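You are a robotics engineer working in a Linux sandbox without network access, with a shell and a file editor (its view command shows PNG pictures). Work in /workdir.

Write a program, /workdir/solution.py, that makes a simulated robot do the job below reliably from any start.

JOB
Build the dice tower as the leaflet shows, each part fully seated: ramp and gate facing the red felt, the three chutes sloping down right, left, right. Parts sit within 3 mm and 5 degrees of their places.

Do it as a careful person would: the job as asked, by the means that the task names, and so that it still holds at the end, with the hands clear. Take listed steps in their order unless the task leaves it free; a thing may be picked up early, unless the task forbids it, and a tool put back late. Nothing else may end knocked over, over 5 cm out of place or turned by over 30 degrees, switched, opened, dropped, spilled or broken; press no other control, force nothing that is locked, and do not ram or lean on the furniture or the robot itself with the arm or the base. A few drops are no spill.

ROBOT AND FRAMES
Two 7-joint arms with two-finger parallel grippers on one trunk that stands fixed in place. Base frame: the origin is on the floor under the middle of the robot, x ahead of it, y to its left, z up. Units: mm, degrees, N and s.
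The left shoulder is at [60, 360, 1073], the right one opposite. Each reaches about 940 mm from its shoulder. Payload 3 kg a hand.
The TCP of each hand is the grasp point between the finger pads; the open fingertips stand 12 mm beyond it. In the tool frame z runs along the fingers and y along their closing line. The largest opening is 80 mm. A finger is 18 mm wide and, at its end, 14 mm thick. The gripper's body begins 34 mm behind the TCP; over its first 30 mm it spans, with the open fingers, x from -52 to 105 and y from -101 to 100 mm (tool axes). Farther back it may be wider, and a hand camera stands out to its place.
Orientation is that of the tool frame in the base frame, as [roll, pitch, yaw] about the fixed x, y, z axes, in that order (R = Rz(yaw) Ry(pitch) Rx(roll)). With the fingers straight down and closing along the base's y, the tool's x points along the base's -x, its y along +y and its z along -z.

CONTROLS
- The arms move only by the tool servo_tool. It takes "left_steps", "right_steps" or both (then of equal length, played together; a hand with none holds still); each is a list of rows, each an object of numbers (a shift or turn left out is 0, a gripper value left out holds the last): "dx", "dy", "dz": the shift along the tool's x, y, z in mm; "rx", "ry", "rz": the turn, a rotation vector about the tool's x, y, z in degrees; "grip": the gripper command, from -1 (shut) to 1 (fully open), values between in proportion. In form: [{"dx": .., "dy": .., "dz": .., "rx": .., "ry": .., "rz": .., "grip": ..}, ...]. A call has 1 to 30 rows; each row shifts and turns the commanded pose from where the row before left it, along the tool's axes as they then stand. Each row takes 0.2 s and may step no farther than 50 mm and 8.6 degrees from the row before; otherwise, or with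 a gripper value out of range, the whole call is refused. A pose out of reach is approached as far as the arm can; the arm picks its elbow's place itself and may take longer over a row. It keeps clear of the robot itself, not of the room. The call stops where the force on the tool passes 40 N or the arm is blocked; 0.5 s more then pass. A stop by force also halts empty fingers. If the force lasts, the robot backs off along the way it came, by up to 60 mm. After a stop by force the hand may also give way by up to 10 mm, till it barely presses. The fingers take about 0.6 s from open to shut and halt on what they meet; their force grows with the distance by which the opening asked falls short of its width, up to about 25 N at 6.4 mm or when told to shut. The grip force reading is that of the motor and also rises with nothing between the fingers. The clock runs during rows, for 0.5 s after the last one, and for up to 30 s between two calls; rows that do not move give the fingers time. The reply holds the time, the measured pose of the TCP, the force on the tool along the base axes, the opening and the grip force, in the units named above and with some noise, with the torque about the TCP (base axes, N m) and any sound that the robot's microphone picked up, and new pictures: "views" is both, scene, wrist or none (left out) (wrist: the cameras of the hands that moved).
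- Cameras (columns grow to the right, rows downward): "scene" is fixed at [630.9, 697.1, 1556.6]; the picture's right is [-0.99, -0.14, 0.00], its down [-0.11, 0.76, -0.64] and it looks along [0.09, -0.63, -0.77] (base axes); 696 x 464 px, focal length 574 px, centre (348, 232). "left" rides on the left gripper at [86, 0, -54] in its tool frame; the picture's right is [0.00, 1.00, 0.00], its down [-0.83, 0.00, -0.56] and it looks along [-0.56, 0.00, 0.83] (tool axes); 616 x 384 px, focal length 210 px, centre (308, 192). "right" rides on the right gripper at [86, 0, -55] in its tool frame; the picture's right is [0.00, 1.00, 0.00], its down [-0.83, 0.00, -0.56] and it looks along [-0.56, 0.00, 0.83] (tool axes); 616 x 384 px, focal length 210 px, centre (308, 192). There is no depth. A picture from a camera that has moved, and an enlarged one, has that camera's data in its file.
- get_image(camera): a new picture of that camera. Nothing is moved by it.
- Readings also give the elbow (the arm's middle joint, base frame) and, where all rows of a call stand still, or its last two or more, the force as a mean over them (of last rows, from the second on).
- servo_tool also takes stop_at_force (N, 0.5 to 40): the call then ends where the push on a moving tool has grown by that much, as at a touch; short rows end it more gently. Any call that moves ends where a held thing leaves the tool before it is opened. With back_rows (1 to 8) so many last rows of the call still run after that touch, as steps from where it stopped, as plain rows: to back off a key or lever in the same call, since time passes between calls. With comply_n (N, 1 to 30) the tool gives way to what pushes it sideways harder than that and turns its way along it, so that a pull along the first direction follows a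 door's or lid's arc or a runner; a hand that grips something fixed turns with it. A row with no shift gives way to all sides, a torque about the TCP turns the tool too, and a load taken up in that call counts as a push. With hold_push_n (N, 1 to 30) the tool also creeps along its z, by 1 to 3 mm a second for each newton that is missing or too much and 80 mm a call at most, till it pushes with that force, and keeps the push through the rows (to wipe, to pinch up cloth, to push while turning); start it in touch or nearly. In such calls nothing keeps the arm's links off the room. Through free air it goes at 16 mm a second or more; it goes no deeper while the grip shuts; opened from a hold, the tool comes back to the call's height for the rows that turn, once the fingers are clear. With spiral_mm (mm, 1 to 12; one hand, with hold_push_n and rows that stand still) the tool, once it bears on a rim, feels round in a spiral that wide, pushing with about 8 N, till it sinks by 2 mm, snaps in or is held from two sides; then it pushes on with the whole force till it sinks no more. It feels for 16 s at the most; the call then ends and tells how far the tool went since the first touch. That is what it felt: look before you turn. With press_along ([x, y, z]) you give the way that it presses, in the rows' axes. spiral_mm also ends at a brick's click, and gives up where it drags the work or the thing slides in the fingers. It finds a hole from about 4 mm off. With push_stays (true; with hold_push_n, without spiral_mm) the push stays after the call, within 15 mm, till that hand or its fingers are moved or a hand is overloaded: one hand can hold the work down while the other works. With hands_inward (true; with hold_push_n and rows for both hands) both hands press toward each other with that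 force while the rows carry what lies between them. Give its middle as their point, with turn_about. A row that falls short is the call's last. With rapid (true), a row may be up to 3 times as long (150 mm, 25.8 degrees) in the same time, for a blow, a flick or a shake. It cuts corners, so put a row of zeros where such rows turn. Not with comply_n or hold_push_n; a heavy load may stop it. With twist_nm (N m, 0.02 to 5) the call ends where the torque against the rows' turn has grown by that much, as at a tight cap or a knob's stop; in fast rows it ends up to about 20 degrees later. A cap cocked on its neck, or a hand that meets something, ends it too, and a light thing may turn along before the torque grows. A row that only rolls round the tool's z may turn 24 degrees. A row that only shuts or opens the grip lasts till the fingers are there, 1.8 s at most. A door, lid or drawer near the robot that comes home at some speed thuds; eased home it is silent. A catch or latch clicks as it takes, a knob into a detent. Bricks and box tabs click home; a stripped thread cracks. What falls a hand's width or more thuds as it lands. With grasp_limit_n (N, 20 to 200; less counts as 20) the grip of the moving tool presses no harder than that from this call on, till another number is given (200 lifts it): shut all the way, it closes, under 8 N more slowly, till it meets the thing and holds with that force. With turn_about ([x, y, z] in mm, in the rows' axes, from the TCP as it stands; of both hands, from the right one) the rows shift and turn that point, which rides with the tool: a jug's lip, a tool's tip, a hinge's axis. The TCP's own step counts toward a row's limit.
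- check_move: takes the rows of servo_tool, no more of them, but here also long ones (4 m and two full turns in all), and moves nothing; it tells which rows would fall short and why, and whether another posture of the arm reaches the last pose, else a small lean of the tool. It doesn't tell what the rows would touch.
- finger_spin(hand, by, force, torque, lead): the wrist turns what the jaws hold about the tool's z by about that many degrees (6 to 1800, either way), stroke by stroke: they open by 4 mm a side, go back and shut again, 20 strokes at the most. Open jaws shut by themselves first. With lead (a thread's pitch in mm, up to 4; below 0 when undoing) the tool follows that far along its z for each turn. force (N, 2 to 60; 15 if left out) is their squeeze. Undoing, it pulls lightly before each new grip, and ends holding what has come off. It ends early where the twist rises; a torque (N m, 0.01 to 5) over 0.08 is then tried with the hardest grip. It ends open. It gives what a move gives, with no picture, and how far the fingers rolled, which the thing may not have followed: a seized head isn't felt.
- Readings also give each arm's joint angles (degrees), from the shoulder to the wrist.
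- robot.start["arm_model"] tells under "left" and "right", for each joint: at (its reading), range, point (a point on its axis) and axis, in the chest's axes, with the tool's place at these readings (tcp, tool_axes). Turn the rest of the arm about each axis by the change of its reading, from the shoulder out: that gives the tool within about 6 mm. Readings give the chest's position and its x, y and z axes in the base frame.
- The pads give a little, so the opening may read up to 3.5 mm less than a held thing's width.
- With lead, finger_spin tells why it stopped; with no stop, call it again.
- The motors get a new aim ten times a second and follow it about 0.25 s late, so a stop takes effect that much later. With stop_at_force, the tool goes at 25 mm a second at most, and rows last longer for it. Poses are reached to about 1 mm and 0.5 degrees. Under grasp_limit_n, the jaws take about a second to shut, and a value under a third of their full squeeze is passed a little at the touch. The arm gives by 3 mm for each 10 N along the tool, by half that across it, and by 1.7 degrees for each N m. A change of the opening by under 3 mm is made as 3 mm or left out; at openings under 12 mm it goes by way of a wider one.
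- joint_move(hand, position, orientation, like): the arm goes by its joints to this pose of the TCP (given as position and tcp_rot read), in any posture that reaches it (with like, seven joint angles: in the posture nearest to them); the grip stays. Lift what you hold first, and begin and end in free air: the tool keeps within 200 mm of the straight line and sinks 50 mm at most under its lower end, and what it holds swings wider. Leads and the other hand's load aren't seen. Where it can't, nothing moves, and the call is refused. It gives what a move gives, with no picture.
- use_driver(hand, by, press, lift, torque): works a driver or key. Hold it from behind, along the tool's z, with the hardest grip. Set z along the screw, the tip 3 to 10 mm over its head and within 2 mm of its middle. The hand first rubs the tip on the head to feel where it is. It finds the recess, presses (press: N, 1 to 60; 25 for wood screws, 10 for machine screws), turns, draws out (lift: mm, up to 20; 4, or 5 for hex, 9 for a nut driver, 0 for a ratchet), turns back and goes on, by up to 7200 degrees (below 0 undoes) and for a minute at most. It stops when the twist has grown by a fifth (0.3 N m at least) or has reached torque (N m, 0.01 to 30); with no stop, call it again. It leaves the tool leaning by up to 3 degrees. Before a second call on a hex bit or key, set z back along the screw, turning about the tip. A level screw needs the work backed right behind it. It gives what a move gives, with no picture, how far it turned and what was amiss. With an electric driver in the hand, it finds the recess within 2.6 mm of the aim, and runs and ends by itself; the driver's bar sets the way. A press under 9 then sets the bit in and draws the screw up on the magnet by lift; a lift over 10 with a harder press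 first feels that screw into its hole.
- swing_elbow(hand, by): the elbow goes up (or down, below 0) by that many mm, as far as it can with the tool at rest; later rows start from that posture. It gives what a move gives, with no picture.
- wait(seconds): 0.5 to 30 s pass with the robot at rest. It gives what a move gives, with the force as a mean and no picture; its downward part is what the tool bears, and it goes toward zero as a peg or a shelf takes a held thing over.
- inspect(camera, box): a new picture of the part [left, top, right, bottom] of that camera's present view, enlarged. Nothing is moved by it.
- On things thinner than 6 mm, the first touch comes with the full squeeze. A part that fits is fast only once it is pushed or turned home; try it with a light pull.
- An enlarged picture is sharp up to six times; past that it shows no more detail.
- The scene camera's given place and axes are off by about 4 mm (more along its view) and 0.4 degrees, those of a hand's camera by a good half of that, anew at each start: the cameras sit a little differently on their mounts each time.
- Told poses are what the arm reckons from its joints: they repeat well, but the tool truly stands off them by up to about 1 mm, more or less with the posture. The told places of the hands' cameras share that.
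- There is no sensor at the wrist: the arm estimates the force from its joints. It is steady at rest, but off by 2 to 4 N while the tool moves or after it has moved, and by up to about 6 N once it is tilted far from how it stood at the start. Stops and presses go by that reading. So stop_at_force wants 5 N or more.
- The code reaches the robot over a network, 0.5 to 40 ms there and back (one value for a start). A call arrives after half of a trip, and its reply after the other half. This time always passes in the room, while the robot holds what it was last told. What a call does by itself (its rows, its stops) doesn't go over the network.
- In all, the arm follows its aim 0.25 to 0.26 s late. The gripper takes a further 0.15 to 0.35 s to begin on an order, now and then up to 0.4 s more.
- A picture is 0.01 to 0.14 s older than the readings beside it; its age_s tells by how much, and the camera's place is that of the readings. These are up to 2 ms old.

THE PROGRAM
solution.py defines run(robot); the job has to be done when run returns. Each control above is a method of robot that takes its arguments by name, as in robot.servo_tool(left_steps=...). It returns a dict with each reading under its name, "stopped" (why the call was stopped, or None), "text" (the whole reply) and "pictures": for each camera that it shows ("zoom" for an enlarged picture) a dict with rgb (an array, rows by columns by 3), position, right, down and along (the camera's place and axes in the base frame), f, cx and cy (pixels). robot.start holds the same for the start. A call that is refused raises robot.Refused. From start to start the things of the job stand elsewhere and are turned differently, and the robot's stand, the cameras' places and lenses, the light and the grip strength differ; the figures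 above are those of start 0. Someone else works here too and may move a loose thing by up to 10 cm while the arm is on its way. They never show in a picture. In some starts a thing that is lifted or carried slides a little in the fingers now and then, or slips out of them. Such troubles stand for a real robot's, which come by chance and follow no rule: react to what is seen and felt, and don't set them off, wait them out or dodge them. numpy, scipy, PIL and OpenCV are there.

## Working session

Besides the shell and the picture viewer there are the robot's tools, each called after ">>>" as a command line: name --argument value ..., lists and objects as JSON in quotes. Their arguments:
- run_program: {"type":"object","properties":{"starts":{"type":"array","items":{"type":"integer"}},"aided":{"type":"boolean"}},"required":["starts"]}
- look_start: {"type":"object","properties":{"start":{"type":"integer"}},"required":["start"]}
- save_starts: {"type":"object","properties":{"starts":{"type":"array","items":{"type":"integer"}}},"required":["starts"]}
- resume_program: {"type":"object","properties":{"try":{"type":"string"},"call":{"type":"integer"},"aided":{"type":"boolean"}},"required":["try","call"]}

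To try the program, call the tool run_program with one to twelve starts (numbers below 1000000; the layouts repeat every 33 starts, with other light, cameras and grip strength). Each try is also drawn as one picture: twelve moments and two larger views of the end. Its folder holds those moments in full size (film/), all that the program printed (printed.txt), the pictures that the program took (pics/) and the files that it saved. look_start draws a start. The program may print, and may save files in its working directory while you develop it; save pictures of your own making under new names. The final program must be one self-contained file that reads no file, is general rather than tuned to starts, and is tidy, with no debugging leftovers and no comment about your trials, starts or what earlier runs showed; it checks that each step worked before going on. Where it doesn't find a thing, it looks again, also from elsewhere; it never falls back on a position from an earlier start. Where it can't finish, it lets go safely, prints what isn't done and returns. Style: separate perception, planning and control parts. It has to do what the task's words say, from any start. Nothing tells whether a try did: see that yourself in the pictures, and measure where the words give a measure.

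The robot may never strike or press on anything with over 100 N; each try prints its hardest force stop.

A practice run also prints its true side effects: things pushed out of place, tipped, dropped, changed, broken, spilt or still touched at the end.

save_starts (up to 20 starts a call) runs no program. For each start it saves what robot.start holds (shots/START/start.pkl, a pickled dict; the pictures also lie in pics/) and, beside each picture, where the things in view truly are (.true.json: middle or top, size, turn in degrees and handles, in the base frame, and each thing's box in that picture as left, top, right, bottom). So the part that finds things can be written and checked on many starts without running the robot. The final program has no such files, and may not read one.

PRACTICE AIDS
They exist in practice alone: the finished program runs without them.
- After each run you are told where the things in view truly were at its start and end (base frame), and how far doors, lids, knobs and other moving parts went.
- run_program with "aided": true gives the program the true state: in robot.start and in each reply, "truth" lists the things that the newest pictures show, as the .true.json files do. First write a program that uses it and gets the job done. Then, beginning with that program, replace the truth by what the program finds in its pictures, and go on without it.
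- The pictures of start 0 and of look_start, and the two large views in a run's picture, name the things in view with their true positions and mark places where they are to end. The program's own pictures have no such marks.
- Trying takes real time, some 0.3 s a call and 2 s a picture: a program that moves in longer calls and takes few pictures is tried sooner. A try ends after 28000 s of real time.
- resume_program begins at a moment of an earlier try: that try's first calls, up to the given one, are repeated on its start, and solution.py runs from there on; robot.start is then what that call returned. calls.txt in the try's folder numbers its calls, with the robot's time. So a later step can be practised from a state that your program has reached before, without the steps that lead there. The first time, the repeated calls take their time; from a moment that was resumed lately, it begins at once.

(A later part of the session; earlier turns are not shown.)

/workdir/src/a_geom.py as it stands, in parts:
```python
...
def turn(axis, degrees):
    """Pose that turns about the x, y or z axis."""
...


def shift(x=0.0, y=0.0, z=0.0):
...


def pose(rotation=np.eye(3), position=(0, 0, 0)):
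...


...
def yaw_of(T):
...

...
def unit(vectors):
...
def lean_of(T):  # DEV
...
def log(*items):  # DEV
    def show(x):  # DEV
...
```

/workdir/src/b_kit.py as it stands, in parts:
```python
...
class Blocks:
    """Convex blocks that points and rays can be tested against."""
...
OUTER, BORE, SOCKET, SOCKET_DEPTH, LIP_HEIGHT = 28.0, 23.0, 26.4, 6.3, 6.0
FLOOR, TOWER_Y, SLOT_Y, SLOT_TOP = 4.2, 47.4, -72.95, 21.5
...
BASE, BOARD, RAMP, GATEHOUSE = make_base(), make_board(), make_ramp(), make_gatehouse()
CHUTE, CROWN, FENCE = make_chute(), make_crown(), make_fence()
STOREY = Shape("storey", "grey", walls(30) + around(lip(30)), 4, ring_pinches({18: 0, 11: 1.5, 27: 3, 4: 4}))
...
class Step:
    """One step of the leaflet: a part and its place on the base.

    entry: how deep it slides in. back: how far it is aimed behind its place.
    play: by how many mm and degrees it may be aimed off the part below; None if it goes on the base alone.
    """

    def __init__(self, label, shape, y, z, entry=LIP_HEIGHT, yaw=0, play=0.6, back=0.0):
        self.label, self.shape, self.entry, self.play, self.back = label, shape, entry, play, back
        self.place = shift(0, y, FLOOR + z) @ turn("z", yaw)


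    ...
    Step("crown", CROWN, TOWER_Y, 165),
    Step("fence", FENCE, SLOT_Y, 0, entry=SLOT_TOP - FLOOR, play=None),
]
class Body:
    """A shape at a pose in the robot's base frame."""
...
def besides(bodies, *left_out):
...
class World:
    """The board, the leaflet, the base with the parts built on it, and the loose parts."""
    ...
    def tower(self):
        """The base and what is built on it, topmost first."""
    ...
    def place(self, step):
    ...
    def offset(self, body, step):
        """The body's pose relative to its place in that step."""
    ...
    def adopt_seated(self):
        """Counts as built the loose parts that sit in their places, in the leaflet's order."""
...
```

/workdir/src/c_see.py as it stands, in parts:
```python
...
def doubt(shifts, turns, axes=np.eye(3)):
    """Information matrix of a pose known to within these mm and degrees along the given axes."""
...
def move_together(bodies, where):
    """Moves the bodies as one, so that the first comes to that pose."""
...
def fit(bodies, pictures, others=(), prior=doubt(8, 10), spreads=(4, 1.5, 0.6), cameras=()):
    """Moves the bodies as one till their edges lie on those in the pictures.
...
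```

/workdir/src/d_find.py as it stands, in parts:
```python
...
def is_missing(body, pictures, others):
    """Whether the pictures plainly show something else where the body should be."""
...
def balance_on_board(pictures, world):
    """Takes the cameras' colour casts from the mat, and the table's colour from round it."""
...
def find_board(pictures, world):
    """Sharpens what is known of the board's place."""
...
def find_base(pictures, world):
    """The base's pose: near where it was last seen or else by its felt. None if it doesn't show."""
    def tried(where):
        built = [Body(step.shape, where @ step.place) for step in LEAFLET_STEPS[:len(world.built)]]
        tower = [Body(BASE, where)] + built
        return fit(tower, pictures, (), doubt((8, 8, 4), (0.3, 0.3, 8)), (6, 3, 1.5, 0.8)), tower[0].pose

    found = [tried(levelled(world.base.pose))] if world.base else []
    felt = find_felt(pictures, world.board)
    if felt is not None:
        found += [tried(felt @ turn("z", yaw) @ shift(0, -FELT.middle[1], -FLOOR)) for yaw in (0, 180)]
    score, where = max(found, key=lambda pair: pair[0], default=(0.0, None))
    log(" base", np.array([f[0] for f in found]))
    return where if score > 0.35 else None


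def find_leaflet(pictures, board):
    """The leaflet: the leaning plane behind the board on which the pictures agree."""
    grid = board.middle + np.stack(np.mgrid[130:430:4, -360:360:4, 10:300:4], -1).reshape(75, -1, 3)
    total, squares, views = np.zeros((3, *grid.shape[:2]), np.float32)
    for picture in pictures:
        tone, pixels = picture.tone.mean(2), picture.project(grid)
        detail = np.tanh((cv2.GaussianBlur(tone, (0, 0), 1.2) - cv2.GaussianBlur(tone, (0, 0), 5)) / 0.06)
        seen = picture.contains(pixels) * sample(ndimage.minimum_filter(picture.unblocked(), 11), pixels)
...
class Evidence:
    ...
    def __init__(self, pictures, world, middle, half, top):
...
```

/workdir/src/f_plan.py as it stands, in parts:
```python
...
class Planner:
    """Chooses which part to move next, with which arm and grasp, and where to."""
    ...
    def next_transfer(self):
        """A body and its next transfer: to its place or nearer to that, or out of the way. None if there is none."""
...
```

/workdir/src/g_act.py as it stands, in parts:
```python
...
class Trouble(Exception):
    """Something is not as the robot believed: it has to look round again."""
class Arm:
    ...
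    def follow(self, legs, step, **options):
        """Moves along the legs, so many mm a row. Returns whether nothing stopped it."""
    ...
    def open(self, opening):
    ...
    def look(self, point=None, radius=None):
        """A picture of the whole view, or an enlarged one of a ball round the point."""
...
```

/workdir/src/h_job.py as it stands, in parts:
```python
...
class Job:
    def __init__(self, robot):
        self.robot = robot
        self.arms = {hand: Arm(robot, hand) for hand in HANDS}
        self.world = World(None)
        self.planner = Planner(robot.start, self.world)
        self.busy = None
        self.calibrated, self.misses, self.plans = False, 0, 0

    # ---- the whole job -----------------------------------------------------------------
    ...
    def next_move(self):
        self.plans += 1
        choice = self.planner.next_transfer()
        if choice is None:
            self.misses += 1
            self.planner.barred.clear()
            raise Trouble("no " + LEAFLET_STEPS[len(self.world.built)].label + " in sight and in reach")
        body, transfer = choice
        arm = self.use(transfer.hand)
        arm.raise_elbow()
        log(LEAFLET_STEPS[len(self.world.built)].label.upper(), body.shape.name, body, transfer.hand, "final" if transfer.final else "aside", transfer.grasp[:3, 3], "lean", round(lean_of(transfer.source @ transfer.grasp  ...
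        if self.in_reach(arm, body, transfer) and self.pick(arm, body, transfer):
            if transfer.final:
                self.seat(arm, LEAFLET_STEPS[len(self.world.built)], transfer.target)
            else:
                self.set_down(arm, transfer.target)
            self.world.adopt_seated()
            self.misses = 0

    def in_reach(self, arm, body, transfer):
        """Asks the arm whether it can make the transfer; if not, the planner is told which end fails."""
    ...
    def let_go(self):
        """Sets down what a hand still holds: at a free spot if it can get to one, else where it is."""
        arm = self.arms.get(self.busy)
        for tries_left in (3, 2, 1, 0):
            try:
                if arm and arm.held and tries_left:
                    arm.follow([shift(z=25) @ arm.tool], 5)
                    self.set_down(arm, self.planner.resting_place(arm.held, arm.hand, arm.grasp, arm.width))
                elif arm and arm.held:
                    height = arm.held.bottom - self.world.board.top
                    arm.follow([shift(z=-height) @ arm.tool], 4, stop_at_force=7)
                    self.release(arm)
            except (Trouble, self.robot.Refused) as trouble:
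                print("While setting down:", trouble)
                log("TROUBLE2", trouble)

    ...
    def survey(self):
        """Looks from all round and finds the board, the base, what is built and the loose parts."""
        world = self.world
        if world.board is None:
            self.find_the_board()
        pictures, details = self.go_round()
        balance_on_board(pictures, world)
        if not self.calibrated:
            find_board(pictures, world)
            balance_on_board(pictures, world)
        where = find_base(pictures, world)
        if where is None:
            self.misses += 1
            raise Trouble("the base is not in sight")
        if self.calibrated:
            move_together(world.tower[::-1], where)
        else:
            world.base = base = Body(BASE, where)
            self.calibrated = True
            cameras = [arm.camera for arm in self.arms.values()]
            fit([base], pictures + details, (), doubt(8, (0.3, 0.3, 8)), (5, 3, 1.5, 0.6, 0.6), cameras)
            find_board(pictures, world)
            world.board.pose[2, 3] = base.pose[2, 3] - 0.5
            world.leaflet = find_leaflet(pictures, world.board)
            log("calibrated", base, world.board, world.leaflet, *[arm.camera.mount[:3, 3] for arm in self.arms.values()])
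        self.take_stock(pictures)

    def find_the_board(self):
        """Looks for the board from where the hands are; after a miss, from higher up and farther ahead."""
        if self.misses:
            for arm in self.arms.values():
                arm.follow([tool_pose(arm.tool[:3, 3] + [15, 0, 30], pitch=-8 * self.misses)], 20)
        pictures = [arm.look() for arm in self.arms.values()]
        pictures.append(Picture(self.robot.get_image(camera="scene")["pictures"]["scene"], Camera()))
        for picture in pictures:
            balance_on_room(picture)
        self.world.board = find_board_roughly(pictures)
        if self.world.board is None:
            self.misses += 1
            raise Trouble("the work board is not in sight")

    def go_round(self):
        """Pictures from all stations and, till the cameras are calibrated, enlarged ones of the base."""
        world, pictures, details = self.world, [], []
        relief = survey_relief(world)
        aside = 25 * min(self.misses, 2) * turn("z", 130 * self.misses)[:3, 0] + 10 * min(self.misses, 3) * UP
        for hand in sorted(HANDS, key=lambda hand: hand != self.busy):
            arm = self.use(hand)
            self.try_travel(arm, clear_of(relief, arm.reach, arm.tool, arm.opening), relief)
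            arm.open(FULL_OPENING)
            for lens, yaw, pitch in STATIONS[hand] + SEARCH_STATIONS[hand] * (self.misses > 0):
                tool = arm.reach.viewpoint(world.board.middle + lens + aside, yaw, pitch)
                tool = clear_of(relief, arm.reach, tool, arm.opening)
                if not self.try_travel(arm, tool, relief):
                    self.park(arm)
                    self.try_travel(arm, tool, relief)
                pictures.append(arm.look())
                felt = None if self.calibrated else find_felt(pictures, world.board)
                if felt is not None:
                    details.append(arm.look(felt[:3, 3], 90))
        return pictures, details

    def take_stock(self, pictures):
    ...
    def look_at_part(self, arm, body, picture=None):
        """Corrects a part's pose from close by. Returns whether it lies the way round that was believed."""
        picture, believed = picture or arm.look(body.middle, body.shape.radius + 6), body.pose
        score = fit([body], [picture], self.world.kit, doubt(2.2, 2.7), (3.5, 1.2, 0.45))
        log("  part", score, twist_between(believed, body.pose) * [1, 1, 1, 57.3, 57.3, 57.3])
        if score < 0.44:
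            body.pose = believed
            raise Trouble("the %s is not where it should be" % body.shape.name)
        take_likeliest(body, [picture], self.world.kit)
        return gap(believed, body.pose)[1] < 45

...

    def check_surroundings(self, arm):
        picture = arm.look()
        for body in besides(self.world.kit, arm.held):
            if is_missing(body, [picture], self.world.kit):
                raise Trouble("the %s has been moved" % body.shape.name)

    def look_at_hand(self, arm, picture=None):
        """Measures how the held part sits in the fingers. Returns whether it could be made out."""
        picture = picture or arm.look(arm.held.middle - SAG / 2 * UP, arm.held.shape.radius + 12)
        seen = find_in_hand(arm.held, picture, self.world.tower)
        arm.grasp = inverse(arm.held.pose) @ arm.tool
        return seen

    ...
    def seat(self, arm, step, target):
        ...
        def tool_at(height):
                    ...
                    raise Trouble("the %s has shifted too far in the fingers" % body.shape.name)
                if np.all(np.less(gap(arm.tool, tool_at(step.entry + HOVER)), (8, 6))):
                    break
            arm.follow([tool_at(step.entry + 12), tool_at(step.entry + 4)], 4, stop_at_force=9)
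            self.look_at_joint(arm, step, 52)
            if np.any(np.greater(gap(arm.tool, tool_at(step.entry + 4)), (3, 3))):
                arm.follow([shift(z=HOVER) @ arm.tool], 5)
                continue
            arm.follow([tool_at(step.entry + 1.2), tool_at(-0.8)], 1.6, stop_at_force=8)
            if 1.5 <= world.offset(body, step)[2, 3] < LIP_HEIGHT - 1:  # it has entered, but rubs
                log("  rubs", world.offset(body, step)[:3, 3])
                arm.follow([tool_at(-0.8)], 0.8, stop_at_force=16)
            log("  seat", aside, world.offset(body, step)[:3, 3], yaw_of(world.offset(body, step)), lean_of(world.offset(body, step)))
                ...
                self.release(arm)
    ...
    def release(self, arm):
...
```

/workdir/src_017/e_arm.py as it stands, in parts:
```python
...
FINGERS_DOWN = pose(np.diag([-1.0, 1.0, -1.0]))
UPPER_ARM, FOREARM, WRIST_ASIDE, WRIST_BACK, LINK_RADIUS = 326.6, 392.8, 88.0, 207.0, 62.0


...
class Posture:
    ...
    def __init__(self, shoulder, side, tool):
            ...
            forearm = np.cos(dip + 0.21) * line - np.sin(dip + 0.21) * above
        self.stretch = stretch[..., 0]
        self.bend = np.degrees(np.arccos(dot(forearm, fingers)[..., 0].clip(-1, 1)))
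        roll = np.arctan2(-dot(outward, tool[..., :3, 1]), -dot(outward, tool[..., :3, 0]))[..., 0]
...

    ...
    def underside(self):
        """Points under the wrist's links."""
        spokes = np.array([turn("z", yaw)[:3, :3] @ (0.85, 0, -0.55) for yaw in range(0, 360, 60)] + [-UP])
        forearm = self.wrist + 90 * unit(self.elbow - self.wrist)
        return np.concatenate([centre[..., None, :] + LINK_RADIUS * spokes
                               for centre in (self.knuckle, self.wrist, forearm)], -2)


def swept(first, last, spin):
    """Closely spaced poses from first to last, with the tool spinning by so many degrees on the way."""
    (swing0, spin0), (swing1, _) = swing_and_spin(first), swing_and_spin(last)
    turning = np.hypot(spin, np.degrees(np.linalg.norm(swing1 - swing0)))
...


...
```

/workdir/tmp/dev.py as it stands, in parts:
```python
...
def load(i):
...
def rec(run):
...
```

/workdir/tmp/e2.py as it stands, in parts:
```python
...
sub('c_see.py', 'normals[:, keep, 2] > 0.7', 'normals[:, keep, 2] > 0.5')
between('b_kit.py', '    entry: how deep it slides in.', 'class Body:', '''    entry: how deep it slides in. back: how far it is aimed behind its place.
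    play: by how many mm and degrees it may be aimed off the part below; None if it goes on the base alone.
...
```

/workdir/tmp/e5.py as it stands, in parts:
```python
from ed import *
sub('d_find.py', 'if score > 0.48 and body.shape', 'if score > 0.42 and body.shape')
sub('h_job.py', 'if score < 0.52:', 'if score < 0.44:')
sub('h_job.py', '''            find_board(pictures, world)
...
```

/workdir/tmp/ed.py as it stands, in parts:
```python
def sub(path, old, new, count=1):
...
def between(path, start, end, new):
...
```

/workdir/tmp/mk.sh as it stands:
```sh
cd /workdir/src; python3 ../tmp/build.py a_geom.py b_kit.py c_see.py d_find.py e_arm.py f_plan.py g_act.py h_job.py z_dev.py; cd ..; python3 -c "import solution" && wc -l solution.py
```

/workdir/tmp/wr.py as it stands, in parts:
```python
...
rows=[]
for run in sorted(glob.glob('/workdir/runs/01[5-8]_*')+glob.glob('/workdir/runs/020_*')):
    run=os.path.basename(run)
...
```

```bash
cd /workdir; cp -r src src_019; cd tmp; python - <<'E'
from ed import *
# wrist model
sub('e_arm.py', '''UPPER_ARM, FOREARM, WRIST_ASIDE, WRIST_BACK, LINK_RADIUS = 326.6, 392.8, 88.0, 207.0, 62.0
''', '''UPPER_ARM, FOREARM, WRIST_ASIDE, WRIST_BACK = 326.6, 392.8, 88.0, 207.0
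WRIST_BULGE = 80.0  # how far the wrist's housing stands out along its axis, toward the other arm
UNDER_LINK = 58 * np.array([turn("z", yaw)[:3, :3] @ (np.sin(slant), 0, -np.cos(slant))
                            for slant, count in ((0, 1), (0.5, 6), (1.1, 10)) for yaw in np.arange(count) * 360 / count])
''')
sub('e_arm.py', '''        self.stretch = stretch[..., 0]
''', '''        self.stretch, self.inward = stretch[..., 0], side * np.cross(fingers, outward)
''')
between('e_arm.py', '''        """Points under the wrist's links."""''', '''

def swept''', '''        """Points under the wrist's links."""
        centres = [self.knuckle] + [self.wrist + up * unit(self.elbow - self.wrist) + share * WRIST_BULGE * self.inward
                                    for up, share in ((0, 0), (0, 0.6), (0, 1.1), (70, 0), (70, 1))]
        return np.concatenate([centre[..., None, :] + UNDER_LINK for centre in centres], -2)
''')
# seating
sub('b_kit.py', '''    entry: how deep it slides in. back: how far it is aimed behind its place.
''', '''    entry: how deep it slides in. guided: below what height over its place it can't go astray any more.
    back: how far it is aimed behind its place.
''')
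sub('b_kit.py', '''    def __init__(self, label, shape, y, z, entry=LIP_HEIGHT, yaw=0, play=0.6, back=0.0):
        self.label, self.shape, self.entry, self.play, self.back = label, shape, entry, play, back
        self.place = shift(0, y, FLOOR + z) @ turn("z", yaw)
''', '''    def __init__(self, label, shape, y, z, entry=LIP_HEIGHT, guided=LIP_HEIGHT - 1.5, yaw=0, play=0.6, back=0.0):
        self.label, self.shape, self.place = label, shape, shift(0, y, FLOOR + z) @ turn("z", yaw)
        self.entry, self.guided, self.play, self.back = entry, guided, play, back
''')
sub('b_kit.py', 'entry=SLOT_TOP - FLOOR, play=None)', 'entry=SLOT_TOP - FLOOR, guided=11, play=None)')
between('h_job.py', '''            arm.follow([tool_at(step.entry + 1.2), tool_at(-0.8)], 1.6, stop_at_force=8)''', '''                self.release(arm)
                self.look_at_seated''', '''            touched = not arm.follow([tool_at(step.entry + 1.2), tool_at(-0.8)], 1.6, stop_at_force=8)
            if touched and 1.5 <= world.offset(body, step)[2, 3] < step.guided:  # it has entered, but rubs
                log("  rubs", world.offset(body, step)[:3, 3])
                arm.follow([tool_at(-0.8)], 0.8, stop_at_force=16)
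            log("  seat", aside, world.offset(body, step)[:3, 3], yaw_of(world.offset(body, step)), lean_of(world.offset(body, step)))
            if world.offset(body, step)[2, 3] < step.guided:  # pulling it out now could lift the tower along
''')
# surroundings
sub('h_job.py', '''        self.busy = None
        self.calibrated, self.misses, self.plans = False, 0, 0
''', '''        self.busy, self.misses, self.plans = None, 0, 0
        self.doubted = []  # where things have seemed to be missing since the last transfer
''')
sub('h_job.py', '''            self.misses = 0

''', '''            self.misses, self.doubted = 0, []

''')
between('h_job.py', '    def check_surroundings', '    def look_at_hand', '''    def check_surroundings(self, arm):
        """Looks whether things still stand where they did; one that a survey has since borne out is trusted."""
        picture = arm.look()
        for body in besides(self.world.kit, arm.held):
            trusted = any(np.linalg.norm(body.middle - middle) < 4 for middle in self.doubted)
            if not trusted and is_missing(body, [picture], self.world.kit):
                self.doubted.append(body.middle)
                raise Trouble("the %s has been moved" % body.shape.name)

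''')
sub('h_job.py', '''            body.pose = believed
            raise Trouble("the %s is not where''', '''            body.pose = believed
            self.planner.barred.append((arm.hand, arm.tool))
            raise Trouble("the %s is not where''')
between('h_job.py', '''        if not self.calibrated:
            find_board(pictures, world)''', '''    def find_the_board''', '''        if not (find_base_again(pictures, world) if world.base else self.calibrate(pictures, details)):
            self.misses += 1
            raise Trouble("the base is not in sight")
        self.take_stock(pictures)

    def calibrate(self, pictures, details):
        """Finds the base, and with it how the hands' cameras sit; then the leaflet. Returns whether the base shows."""
        world, cameras = self.world, [arm.camera for arm in self.arms.values()]
        find_board(pictures, world)
        balance_on_board(pictures, world)
        score, where = find_base(pictures, world)
        if where is None:
            return False
        base = Body(BASE, where)
        score = fit([base], pictures + details, (), doubt(8, (0.3, 0.3, 8)), (5, 3, 1.5, 0.6, 0.6), cameras)
        log("calibration score", score)
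        if score < 0.42:
            for camera in cameras:
                camera.mount = np.eye(4)
            return False
        world.base = base
        find_board(pictures, world)
        world.board.pose[2, 3] = base.pose[2, 3] - 0.5
        world.leaflet = find_leaflet(pictures, world.board)
        log("calibrated", base, world.board, world.leaflet, *[arm.camera.mount[:3, 3] for arm in self.arms.values()])
        return True

''')
sub('h_job.py', 'felt = None if self.calibrated else find_felt', 'felt = None if world.base else find_felt')
sub('d_find.py', '''    """The base's pose: near where it was last seen or else by its felt. None if it doesn't show."""''',
 '''    """The likeliest pose of the base, near where it was last seen or else by its felt, and how well it shows."""''')
sub('d_find.py', '''    score, where = max(found, key=lambda pair: pair[0], default=(0.0, None))
    log(" base", np.array([f[0] for f in found]))
    return where if score > 0.35 else None
''', '''    log(" base", np.array([f[0] for f in found]))
    return max(found, key=lambda pair: pair[0], default=(0.0, None))


def find_base_again(pictures, world):
    """Moves the base and what stands on it to where the pictures show them. Returns whether they do."""
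    score, where = find_base(pictures, world)
    if score > 0.35:
        move_together(world.tower[::-1], where)
    return score > 0.35
''')
sub('h_job.py','        score, where = find_base(pictures, world)\n        if where is None:','        where = find_base(pictures, world)[1]\n        if where is None:')
E
grep -n calibrated ../src/*.py | cut -c1-120; grep -h "^ base" ../runs/01[5-8]*/log.txt ../runs/020_start90/log.txt | awk 'NF==4' | tr '\n' ' '; ls; cat v6.py | head -40
```

```text
../src/h_job.py:180:        log("calibrated", base, world.board, world.leaflet, *[arm.camera.mount[:3, 3] for arm in sel
../src/h_job.py:198:        """Pictures from all stations and, till the cameras are calibrated, enlarged ones of the bas
 base [0.67 0.24 0.67]  base [0.65 0.19 0.65]  base [0.64 0.18 0.64]  base [0.65 0.19 0.65]  base [0.66 0.2 0.66]  base [0.55 0.22 0.55]  base [0.63 0.18 0.63]  base [0.67 0.2 0.67]  base [0.62 0.18 0.62]  base [0.67 0.25 0.68]  base [0.68 0.25 0.68]  base [0.69 0.23 0.69]  base [0.68 0.19 0.68]  base [0.67 0.2 0.67]  base [0.66 0.19 0.66]  base [0.66 0.3 0.66]  base [0.68 0.21 0.68]  base [0.68 0.35 0.68]  base [0.63 0.18 0.63]  base [0.65 0.33 0.65]  base [0.64 0.22 0.64]  base [0.66 0.2 0.66]  base [0.66 0.19 0.66]  base [0.64 0.19 0.64]  base [0.64 0.26 0.64]  base [0.64 0.23 0.64]  base [0.64 0.2 0.64]  base [0.65 0.24 0.65]  base [0.67 0.23 0.67]  base [0.69 0.19 0.69]  base [0.6 0.21 0.6]  base [0.58 0.2 0.58]  base [0.57 0.2 0.57]  base [0.58 0.2 0.58]  base [0.57 0.19 0.57]  base [0.6 0.21 0.6]  base [0.59 0.17 0.59]  base [0.64 0.22 0.64]  base [0.65 0.18 0.65]  base [0.7 0.36 0.7]  base [0.65 0.2 0.65]  base [0.53 0.34 0.53]  base [0.59 0.24 0.59]  base [0.61 0.18 0.61]  base [0.6 0.18 0.6]  base [0.65 0.19 0.65]  base [0.68 0.26 0.68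]  base [0.67 0.22 0.67]  base [0.68 0.2 0.68]  base [0.69 0.22 0.68]  base [0.66 0.22 0.66]  base [0.64 0.19 0.64]  base [0.64 0.24 0.64]  base [0.66 0.2 0.66]  base [0.68 0.2 0.68]  base [0.68 0.21 0.68]  base [0.69 0.2 0.69]  base [0.66 0.22 0.66]  base [0.67 0.22 0.67]  base [0.65 0.22 0.65]  base [0.69 0.25 0.69]  base [0.66 0.19 0.66]  base [0.64 0.19 0.64]  base [0.69 0.22 0.69]  base [0.69 0.21 0.69]  base [0.63 0.18 0.63] E.pkl
R.pkl
build.py
cal0.pkl
cal1.pkl
cal25.pkl
clean.py
clean_019.py
col.pkl
col.py
dev.py
e1.py
e2.py
e3.py
e4.py
e5.py
ed.py
f1.py
f2.py
f3.py
fk.py
g.py
g1.py
g2.py
g3.py
g4.py
g5.py
gate.pkl
h1.py
h1_0.pkl
h1_1.pkl
h2.py
h3.py
hand.pkl
hl.sh
lg.sh
lib0.py
lo.py
m.png
m0.png
m1.png
m2.png
mk.sh
mkhand.py
mksv.py
mont.py
o1.txt
o2.txt
ok.py
replay.py
rp
shapefit.py
sheet.py
sm.sh
survey.py
sv
t1.py
t2.py
t3.py
t4.py
t5.py
t6.py
t7.py
t8.py
t9.py
tr.py
truth.py
u1.py
u2.py
u3.py
u4.py
u4_0.pkl
u4_1.pkl
u5.py
u6.py
u7.py
u8.py
u9.py
v1.py
v2.py
v3.py
v4.py
v5.py
v6.py
v7.py
vs.py
wr.py
from dev import *
from d_find import *
import os
NM={'dice ramp':RAMP,'gatehouse':GATEHOUSE,'dice chute':CHUTE,'tower storey':STOREY,'tower crown':CROWN,'dice fence':FENCE}
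EXTRA={'016_start54':[(STOREY,(927,241,758))],'016_start49':[(STOREY,(609,352,767))]}
names=sorted(x[:-4] for x in os.listdir('sv'))
if len(sys.argv)>2: names=[n for n in names if any(a in n for a in sys.argv[2:])]
if sys.argv[1]!='a': names=names[int(sys.argv[1])::2]
for name in names:
    w,P,truth=load_sv(name); old=w.loose; w.loose=[]
    steps=LEAFLET_STEPS[len(w.built):]; t=time.time()
    found=find_loose_parts([s.shape for s in steps],P,w,120)
    ref=[(NM[x['name']],np.array(x['centre'])) for x in truth] if truth else [(b.shape,b.middle) for b in old]
    for s,p in EXTRA.get(name[:11],[]):
        if not truth and not any(np.linalg.norm(p-q)<9 for _,q in ref): ref.append((s,np.array(p)))
    miss=[(s.name,p.round()) for s,p in ref if not any(b.shape is s and np.linalg.norm(b.middle-p)<4 for b in found)]
    extra=[(b.shape.name,b.middle.round()) for b in found if not any(b.shape is s and np.linalg.norm(b.middle-p)<4 for s,p in ref)]
    def parts(b): return (round(match_score([b],P,w.tower)[0],2),round(float(cover_score(b,P,w.tower)),2))
    grey=[(sc,b) for sc,b in CANDS if b.shape.colour=='grey']
    true=[max([(sc,b) for sc,b in grey if b.shape is s and np.linalg.norm(b.middle-p)<4] or [(0,None)],key=lambda x:x[0]) for s,p in ref if s.colour=='grey']
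    false=sorted([(sc,b) for sc,b in grey if all(np.linalg.norm(b.middle-p)>35 for s,p in ref)],key=lambda x:-x[0])[:1]
    print(name[4:],'%.0fs'%(time.time()-t),len(grey),'T',*[parts(b) if b else None for sc,b in true],'F',*[parts(b) for sc,b in false],'MISS' if miss else '',*miss,'EXTRA' if extra else '',*extra,flush=True)
```

```bash
cd /workdir/tmp; cat > mkw.py <<'E'
from dev import *
import os
out={}
for run in sorted(glob.glob('/workdir/runs/01[0-8]_*')+glob.glob('/workdir/runs/020_*')):
    run=os.path.basename(run)
    if not os.path.exists(f'/workdir/runs/{run}/calls.pkl'): continue
    lay=int(run.split('start')[1])%33
    try: st,calls,snaps=rec(run)
    except Exception as e: continue
    s=next((s for i,s in sorted(snaps.items()) if len(s['loose'])==9),None)
    if s: out[lay]=(run,{k:st[k] for k in ('chest axes','chest position','arm_model')},s)
pickle.dump(out,open('worlds.pkl','wb')); print(sorted(out))
E
python mkw.py
cat > pl.py <<'E'
import sys,pickle,time
sys.path.insert(0,'/workdir/'+sys.argv[1])
from f_plan import *
SH={s.name:s for s in (BASE,BOARD,RAMP,GATEHOUSE,CHUTE,STOREY,CROWN,FENCE)}
W=pickle.load(open('worlds.pkl','rb'))
def b(x): return Body(SH[x[0]] if isinstance(x[0],str) else Blocks(x[0]),x[1].copy())
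def world(s):
    w=World(b(s['board'])); w.base=b(s['base']); w.leaflet=b(s['leaflet']); w.loose=[b(x) for x in s['loose']]; return w
if __name__=='__main__':
  for lay in ([int(a) for a in sys.argv[2:]] or sorted(W)):
    run,st,s=W[lay]; w=world(s); P=Planner(st,w); out=[]; t=time.time()
    for _ in range(20):
        c=P.next_transfer()
        if c is None: out.append('NONE'); break
        body,tr=c; L=lambda T: round(lean_of(T@tr.grasp@FINGERS_DOWN))
        out.append(f"{body.shape.name[:2]}{tr.hand[0].upper()}{'' if tr.final else '*'}{L(tr.source)}/{L(tr.target)}")
        body.pose=tr.target; w.adopt_seated()
        if len(w.built)==9: break
    print(lay,len(out),' '.join(out),'%.0fs'%(time.time()-t),flush=True)
E
(python pl.py src_019 > o1.txt 2>&1 &) ; python pl.py src > o2.txt 2>&1; sleep 5; diff <(sed 's/ [0-9]*s$//' o1.txt) <(sed 's/ [0-9]*s$//' o2.txt); tail -3 o1.txt o2.txt
```

```text
[0, 1, 2, 3, 4, 5, 6, 7, 8, 9, 10, 11, 12, 13, 14, 15, 17, 18, 19, 20, 21, 22, 23, 24, 25, 26, 27, 28, 29, 30, 31, 32]
3c3
< 2 10 raL0/0 gaR27/20 chL10/10 stL10/10 chL0/0 stL10/10 chR*10/10 chL10/10 crR30/30 feL2/2
---
> 2 10 raL0/0 gaR27/20 chL10/10 stL1/0 chL0/0 stL10/10 chR*10/10 chL10/10 crR30/30 feL2/2
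8c8
< 7 9 raR18/20 gaR20/20 chL0/0 stL10/10 chL1/0 stL10/10 chR21/20 crR20/20 feL8/7
---
> 7 9 raR18/20 gaR20/20 chL0/0 stL10/10 chL1/0 stL10/10 chR21/20 crR20/20 feL10/10
11c11
< 10 9 raL1/0 gaL10/10 chL0/0 stL10/10 chR20/20 stL9/10 chL0/0 crR20/20 feR9/7
---
> 10 9 raL1/0 gaL10/10 chL0/0 stL10/10 chR20/20 stL9/10 chL0/0 crR20/20 feL9/10
13c13
< 12 10 raL10/10 gaR*20/20 gaL10/10 chL0/0 stL10/10 chL10/10 stL1/0 chR10/10 crL20/20 feL7/8
---
> 12 10 raL10/10 gaR*20/20 gaL10/10 chL0/0 stL10/10 chL10/10 stL1/0 chR10/10 crL20/20 feL10/10
16c16
< 15 9 raL10/10 gaR20/20 chL10/10 stL10/10 chL19/10 stL9/10 chR9/10 crR20/20 feL7/7
---
> 15 9 raL10/10 gaR20/20 chL10/10 stL10/10 chL19/10 stL9/10 chR9/10 crR20/20 feL10/10
27,28c27,28
< 27 10 raR*18/10 raL0/0 gaR18/20 chL1/0 stL10/10 chR20/20 stL19/20 chL0/0 crL0/0 feL6/7
< 28 9 raL9/10 gaR10/10 chL0/0 stL1/0 chL0/0 stL1/0 chR20/20 crL0/0 feL7/8
---
> 27 10 raR*18/10 raL0/0 gaR18/20 chL1/0 stL10/10 chR20/20 stL19/20 chL0/0 crL0/0 feL9/10
> 28 9 raL9/10 gaR10/10 chL0/0 stL1/0 chL0/0 stL1/0 chR20/20 crL0/0 feL10/10
31c31
< 31 9 raR1/0 gaR20/20 chR1/0 stL8/10 chL1/0 stL9/10 chR1/0 crR0/0 feL0/0
---
> 31 9 raR1/0 gaR20/20 chR1/0 stL8/10 chL1/0 stL9/10 chR1/0 crR0/0 feL12/13tail: option used in invalid context -- 3
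```

```bash
cd /workdir/tmp; bash mk.sh
```

```text
2024 solution.py
```

>>> run_program --starts '[97,64,130,90]'

```text
start 97: the program ran to its end; ended at 408 s after 266 calls; force stops 0; side effects: none; picture: runs/021_start97/film.png
truly, at the start (base frame, mm): dice tower base middle [609.0, 58.0, 760.0], turned 96.0 degrees; dice ramp middle [561.0, 163.0, 765.0], turned -21.0 degrees; gatehouse middle [827.0, -51.0, 777.0], turned -93.0 degrees; dice chute middle [721.0, 228.0, 761.0], turned -52.0 degrees; tower storey middle [816.0, 174.0, 767.0], turned -80.0 degrees; dice chute middle [789.0, -203.0, 761.0], turned -160.0 degrees; tower storey middle [842.0, 317.0, 767.0], turned -5.0 degrees; dice chute middle [628.0, -38.0, 761.0], turned 21.0 degrees; tower crown middle [729.0, -55.0, 762.0], turned -82.0 degrees; dice fence middle [739.0, 112.0, 763.0], turned 101.0 degrees
truly, at the end (base frame, mm): dice tower base middle [609.0, 58.0, 760.0], turned 96.0 degrees; dice ramp middle [562.0, 53.0, 770.0], turned 96.0 degrees; gatehouse middle [561.0, 53.0, 782.0], turned 96.0 degrees; dice chute middle [561.0, 53.0, 913.0], turned 97.0 degrees; tower storey middle [561.0, 53.0, 841.0], turned 7.0 degrees; dice chute middle [561.0, 53.0, 865.0], turned -83.0 degrees; tower storey middle [561.0, 52.0, 889.0], turned -173.0 degrees; dice chute middle [561.0, 53.0, 817.0], turned 97.0 degrees; tower crown middle [561.0, 53.0, 932.0], turned -84.0 degrees; dice fence middle [681.0, 66.0, 768.0], turned 96.0 degrees

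start 64: the program ran to its end; ended at 572 s after 367 calls; force stops 0; side effects: none; picture: runs/021_start64/film.png
truly, at the start (base frame, mm): dice tower base middle [609.0, 58.0, 760.0], turned 96.0 degrees; dice ramp middle [561.0, 163.0, 765.0], turned -21.0 degrees; gatehouse middle [827.0, -51.0, 777.0], turned -93.0 degrees; dice chute middle [721.0, 228.0, 761.0], turned -52.0 degrees; tower storey middle [816.0, 174.0, 767.0], turned -80.0 degrees; dice chute middle [789.0, -203.0, 761.0], turned -160.0 degrees; tower storey middle [842.0, 317.0, 767.0], turned -5.0 degrees; dice chute middle [628.0, -38.0, 761.0], turned 21.0 degrees; tower crown middle [729.0, -55.0, 762.0], turned -82.0 degrees; dice fence middle [739.0, 112.0, 763.0], turned 101.0 degrees; dice tower work board middle [724.0, 60.0, 744.0], turned -87.0 degrees
truly, at the end (base frame, mm): dice tower base middle [608.0, 59.0, 760.0], turned 97.0 degrees; dice ramp middle [561.0, 53.0, 770.0], turned 97.0 degrees; gatehouse middle [561.0, 53.0, 782.0], turned 97.0 degrees; dice chute middle [561.0, 53.0, 913.0], turned 97.0 degrees; tower storey middle [561.0, 53.0, 841.0], turned 7.0 degrees; dice chute middle [561.0, 53.0, 865.0], turned -83.0 degrees; tower storey middle [561.0, 53.0, 889.0], turned -173.0 degrees; dice chute middle [561.0, 53.0, 817.0], turned 97.0 degrees; tower crown middle [561.0, 53.0, 932.0], turned 7.0 degrees; dice fence middle [680.0, 67.0, 768.0], turned 97.0 degrees
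Looking again: a part slipped out of the fingers
Looking again: a part slipped out of the fingers

start 130: the program ran to its end; ended at 469 s after 293 calls; force stops 0; side effects: none; picture: runs/021_start130/film.png
truly, at the start (base frame, mm): dice tower base middle [609.0, 58.0, 760.0], turned 96.0 degrees; dice ramp middle [561.0, 163.0, 765.0], turned -21.0 degrees; gatehouse middle [827.0, -51.0, 777.0], turned -93.0 degrees; dice chute middle [721.0, 228.0, 761.0], turned -52.0 degrees; tower storey middle [816.0, 174.0, 767.0], turned -80.0 degrees; dice chute middle [789.0, -203.0, 761.0], turned -160.0 degrees; tower storey middle [842.0, 317.0, 767.0], turned -5.0 degrees; dice chute middle [628.0, -38.0, 761.0], turned 21.0 degrees; tower crown middle [729.0, -55.0, 762.0], turned -82.0 degrees; dice fence middle [739.0, 112.0, 763.0], turned 101.0 degrees; dice tower work board middle [724.0, 60.0, 744.0], turned -87.0 degrees
truly, at the end (base frame, mm): dice tower base middle [608.0, 58.0, 760.0], turned 96.0 degrees; dice ramp middle [561.0, 53.0, 770.0], turned 96.0 degrees; gatehouse middle [561.0, 53.0, 782.0], turned 96.0 degrees; dice chute middle [561.0, 53.0, 913.0], turned 97.0 degrees; tower storey middle [561.0, 52.0, 841.0], turned 7.0 degrees; dice chute middle [561.0, 52.0, 865.0], turned -83.0 degrees; tower storey middle [561.0, 52.0, 889.0], turned -173.0 degrees; dice chute middle [561.0, 53.0, 817.0], turned 97.0 degrees; tower crown middle [561.0, 53.0, 932.0], turned -83.0 degrees; dice fence middle [680.0, 66.0, 768.0], turned 96.0 degrees
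Looking again: a part slipped out of the fingers

start 90: the program ran to its end; ended at 505 s after 312 calls; force stops 0; side effects: none; picture: runs/021_start90/film.png
truly, at the start (base frame, mm): dice tower base middle [739.0, 81.0, 760.0], turned -91.0 degrees; dice ramp middle [570.0, 166.0, 763.0], turned 49.0 degrees; gatehouse middle [839.0, -35.0, 777.0], turned -97.0 degrees; dice chute middle [719.0, 198.0, 761.0], turned -179.0 degrees; tower storey middle [642.0, 325.0, 767.0], turned 127.0 degrees; dice chute middle [739.0, -174.0, 761.0], turned -177.0 degrees; tower storey middle [848.0, 305.0, 767.0], turned 154.0 degrees; dice chute middle [607.0, -67.0, 761.0], turned -177.0 degrees; tower crown middle [729.0, -47.0, 762.0], turned -5.0 degrees; dice fence middle [735.0, 286.0, 763.0], turned 22.0 degrees; dice tower work board middle [742.0, 81.0, 744.0], turned -91.0 degrees
truly, at the end (base frame, mm): dice tower base middle [739.0, 81.0, 760.0], turned -91.0 degrees; dice ramp middle [787.0, 81.0, 770.0], turned -90.0 degrees; gatehouse middle [787.0, 81.0, 782.0], turned -91.0 degrees; dice chute middle [787.0, 81.0, 817.0], turned -91.0 degrees; tower storey middle [786.0, 81.0, 889.0], turned -91.0 degrees; dice chute middle [786.0, 81.0, 913.0], turned -91.0 degrees; tower storey middle [787.0, 82.0, 841.0], turned 179.0 degrees; dice chute middle [786.0, 81.0, 865.0], turned 89.0 degrees; tower crown middle [787.0, 81.0, 932.0], turned -91.0 degrees; dice fence middle [666.0, 82.0, 768.0], turned 90.0 degrees
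Looking again: the crown has been moved
```

```bash
cd /workdir/tmp; sed -i "s#glob.glob('/workdir/runs/01\[5-8\]_\*')+glob.glob('/workdir/runs/020_\*')#glob.glob('/workdir/runs/'+sys.argv[1]+'_*')#" wr.py; python wr.py 021 | cut -c1-150; grep -h "calibration score\|missing?\|rubs\|TROUBLE\|SOUND" ../runs/021*/log.txt | cut -c1-150; grep -h "  seat" ../runs/021*/log.txt | awk '{print $6}' | tr '\n' ' '; cat ok.py | head -30
```

```text
021_start130 (np.float64(22.9), 222, 'right', 20, 'chute', -42, array([-0.5,  0.9, -0. ])) rollerr [-48. -42. -23.] wrist 33.0
021_start64 (np.float64(26.0), 326, 'left', 20, 'crown', -45, array([-0.3, -0.9,  0.1])) rollerr [-53. -45. -32.] wrist 20.0
021_start90 (np.float64(54.0), 276, 'left', 25, 'crown', -48, array([-0.4, -0.9,  0. ])) rollerr [-55. -39. -30.] wrist 23.0
021_start97 (np.float64(24.8), 226, 'left', 20, 'crown', -46, array([-0.3, -0.9,  0.1])) rollerr [-49. -44. -35.] wrist 16.0
[-54. -49. -46. -42. -38. -32. -28.] [ 6. 12. 20. 25.]
calibration score 0.69
TROUBLE a part slipped out of the fingers
calibration score 0.77
TROUBLE a part slipped out of the fingers
TROUBLE a part slipped out of the fingers
calibration score 0.73
  missing? crown 200 0.029999999329447746
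TROUBLE the crown has been moved
calibration score 0.71
0.55] 0.21] 0.53] -0.11] -0.33] -0.38] 0.04] 0.44] 0.61] 0.18] 0.25] 0.04] -0.47] -0.03] -0.45] 0.34] 0.3] 0.57] 25.72] 0.28] -0.06] 0.06] -0.21] 0.93] -0.32] -0.19] -0.3] 0.41] 0.25] 0.24] 0.61] -0.05] 0.15] -0.24] -0.46] 0.36] import sys,re,numpy as np
# paste-free check is not possible: truth is only in the tool reply; this summarises the logs
for r in sys.argv[1:]:
    L=open(f'/workdir/runs/{r}/log.txt').read().split('\n')
    seats=[np.array(re.search(r'\] \[(.*?)\]',l).group(1).split(),float) for l in L if l.startswith('  seat')]
    placed=[np.array(re.search(r'\[(.*?)\]',l).group(1).split(),float) for l in L if l.startswith('  placed')]
    ps=[float(l.split()[1]) for l in L if l.startswith('  placed')]
    hand=[float(l.split()[2]) for l in L if l.startswith('  in hand')]
    tw=[float(l.split()[1]) for l in L if l.startswith('  tower')]
    part=[float(l.split()[1]) for l in L if l.startswith('  part')]
    print(r,'retries',sum(s[2]>1.5 for s in seats),'maxoff %.1f'%max([np.hypot(*p[:2]) for p in placed]+[0]),'min placed %.2f hand %.2f tower %.2f part %.2f'%(min(ps+[1]),min(hand+[1]),min(tw+[1]),min(part+[1])),'chk',sum('check_move' in l for l in L),'ref',sum('REFUSED' in l for l in L),'aside',sum(' aside ' in l for l in L),L[-2])
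```

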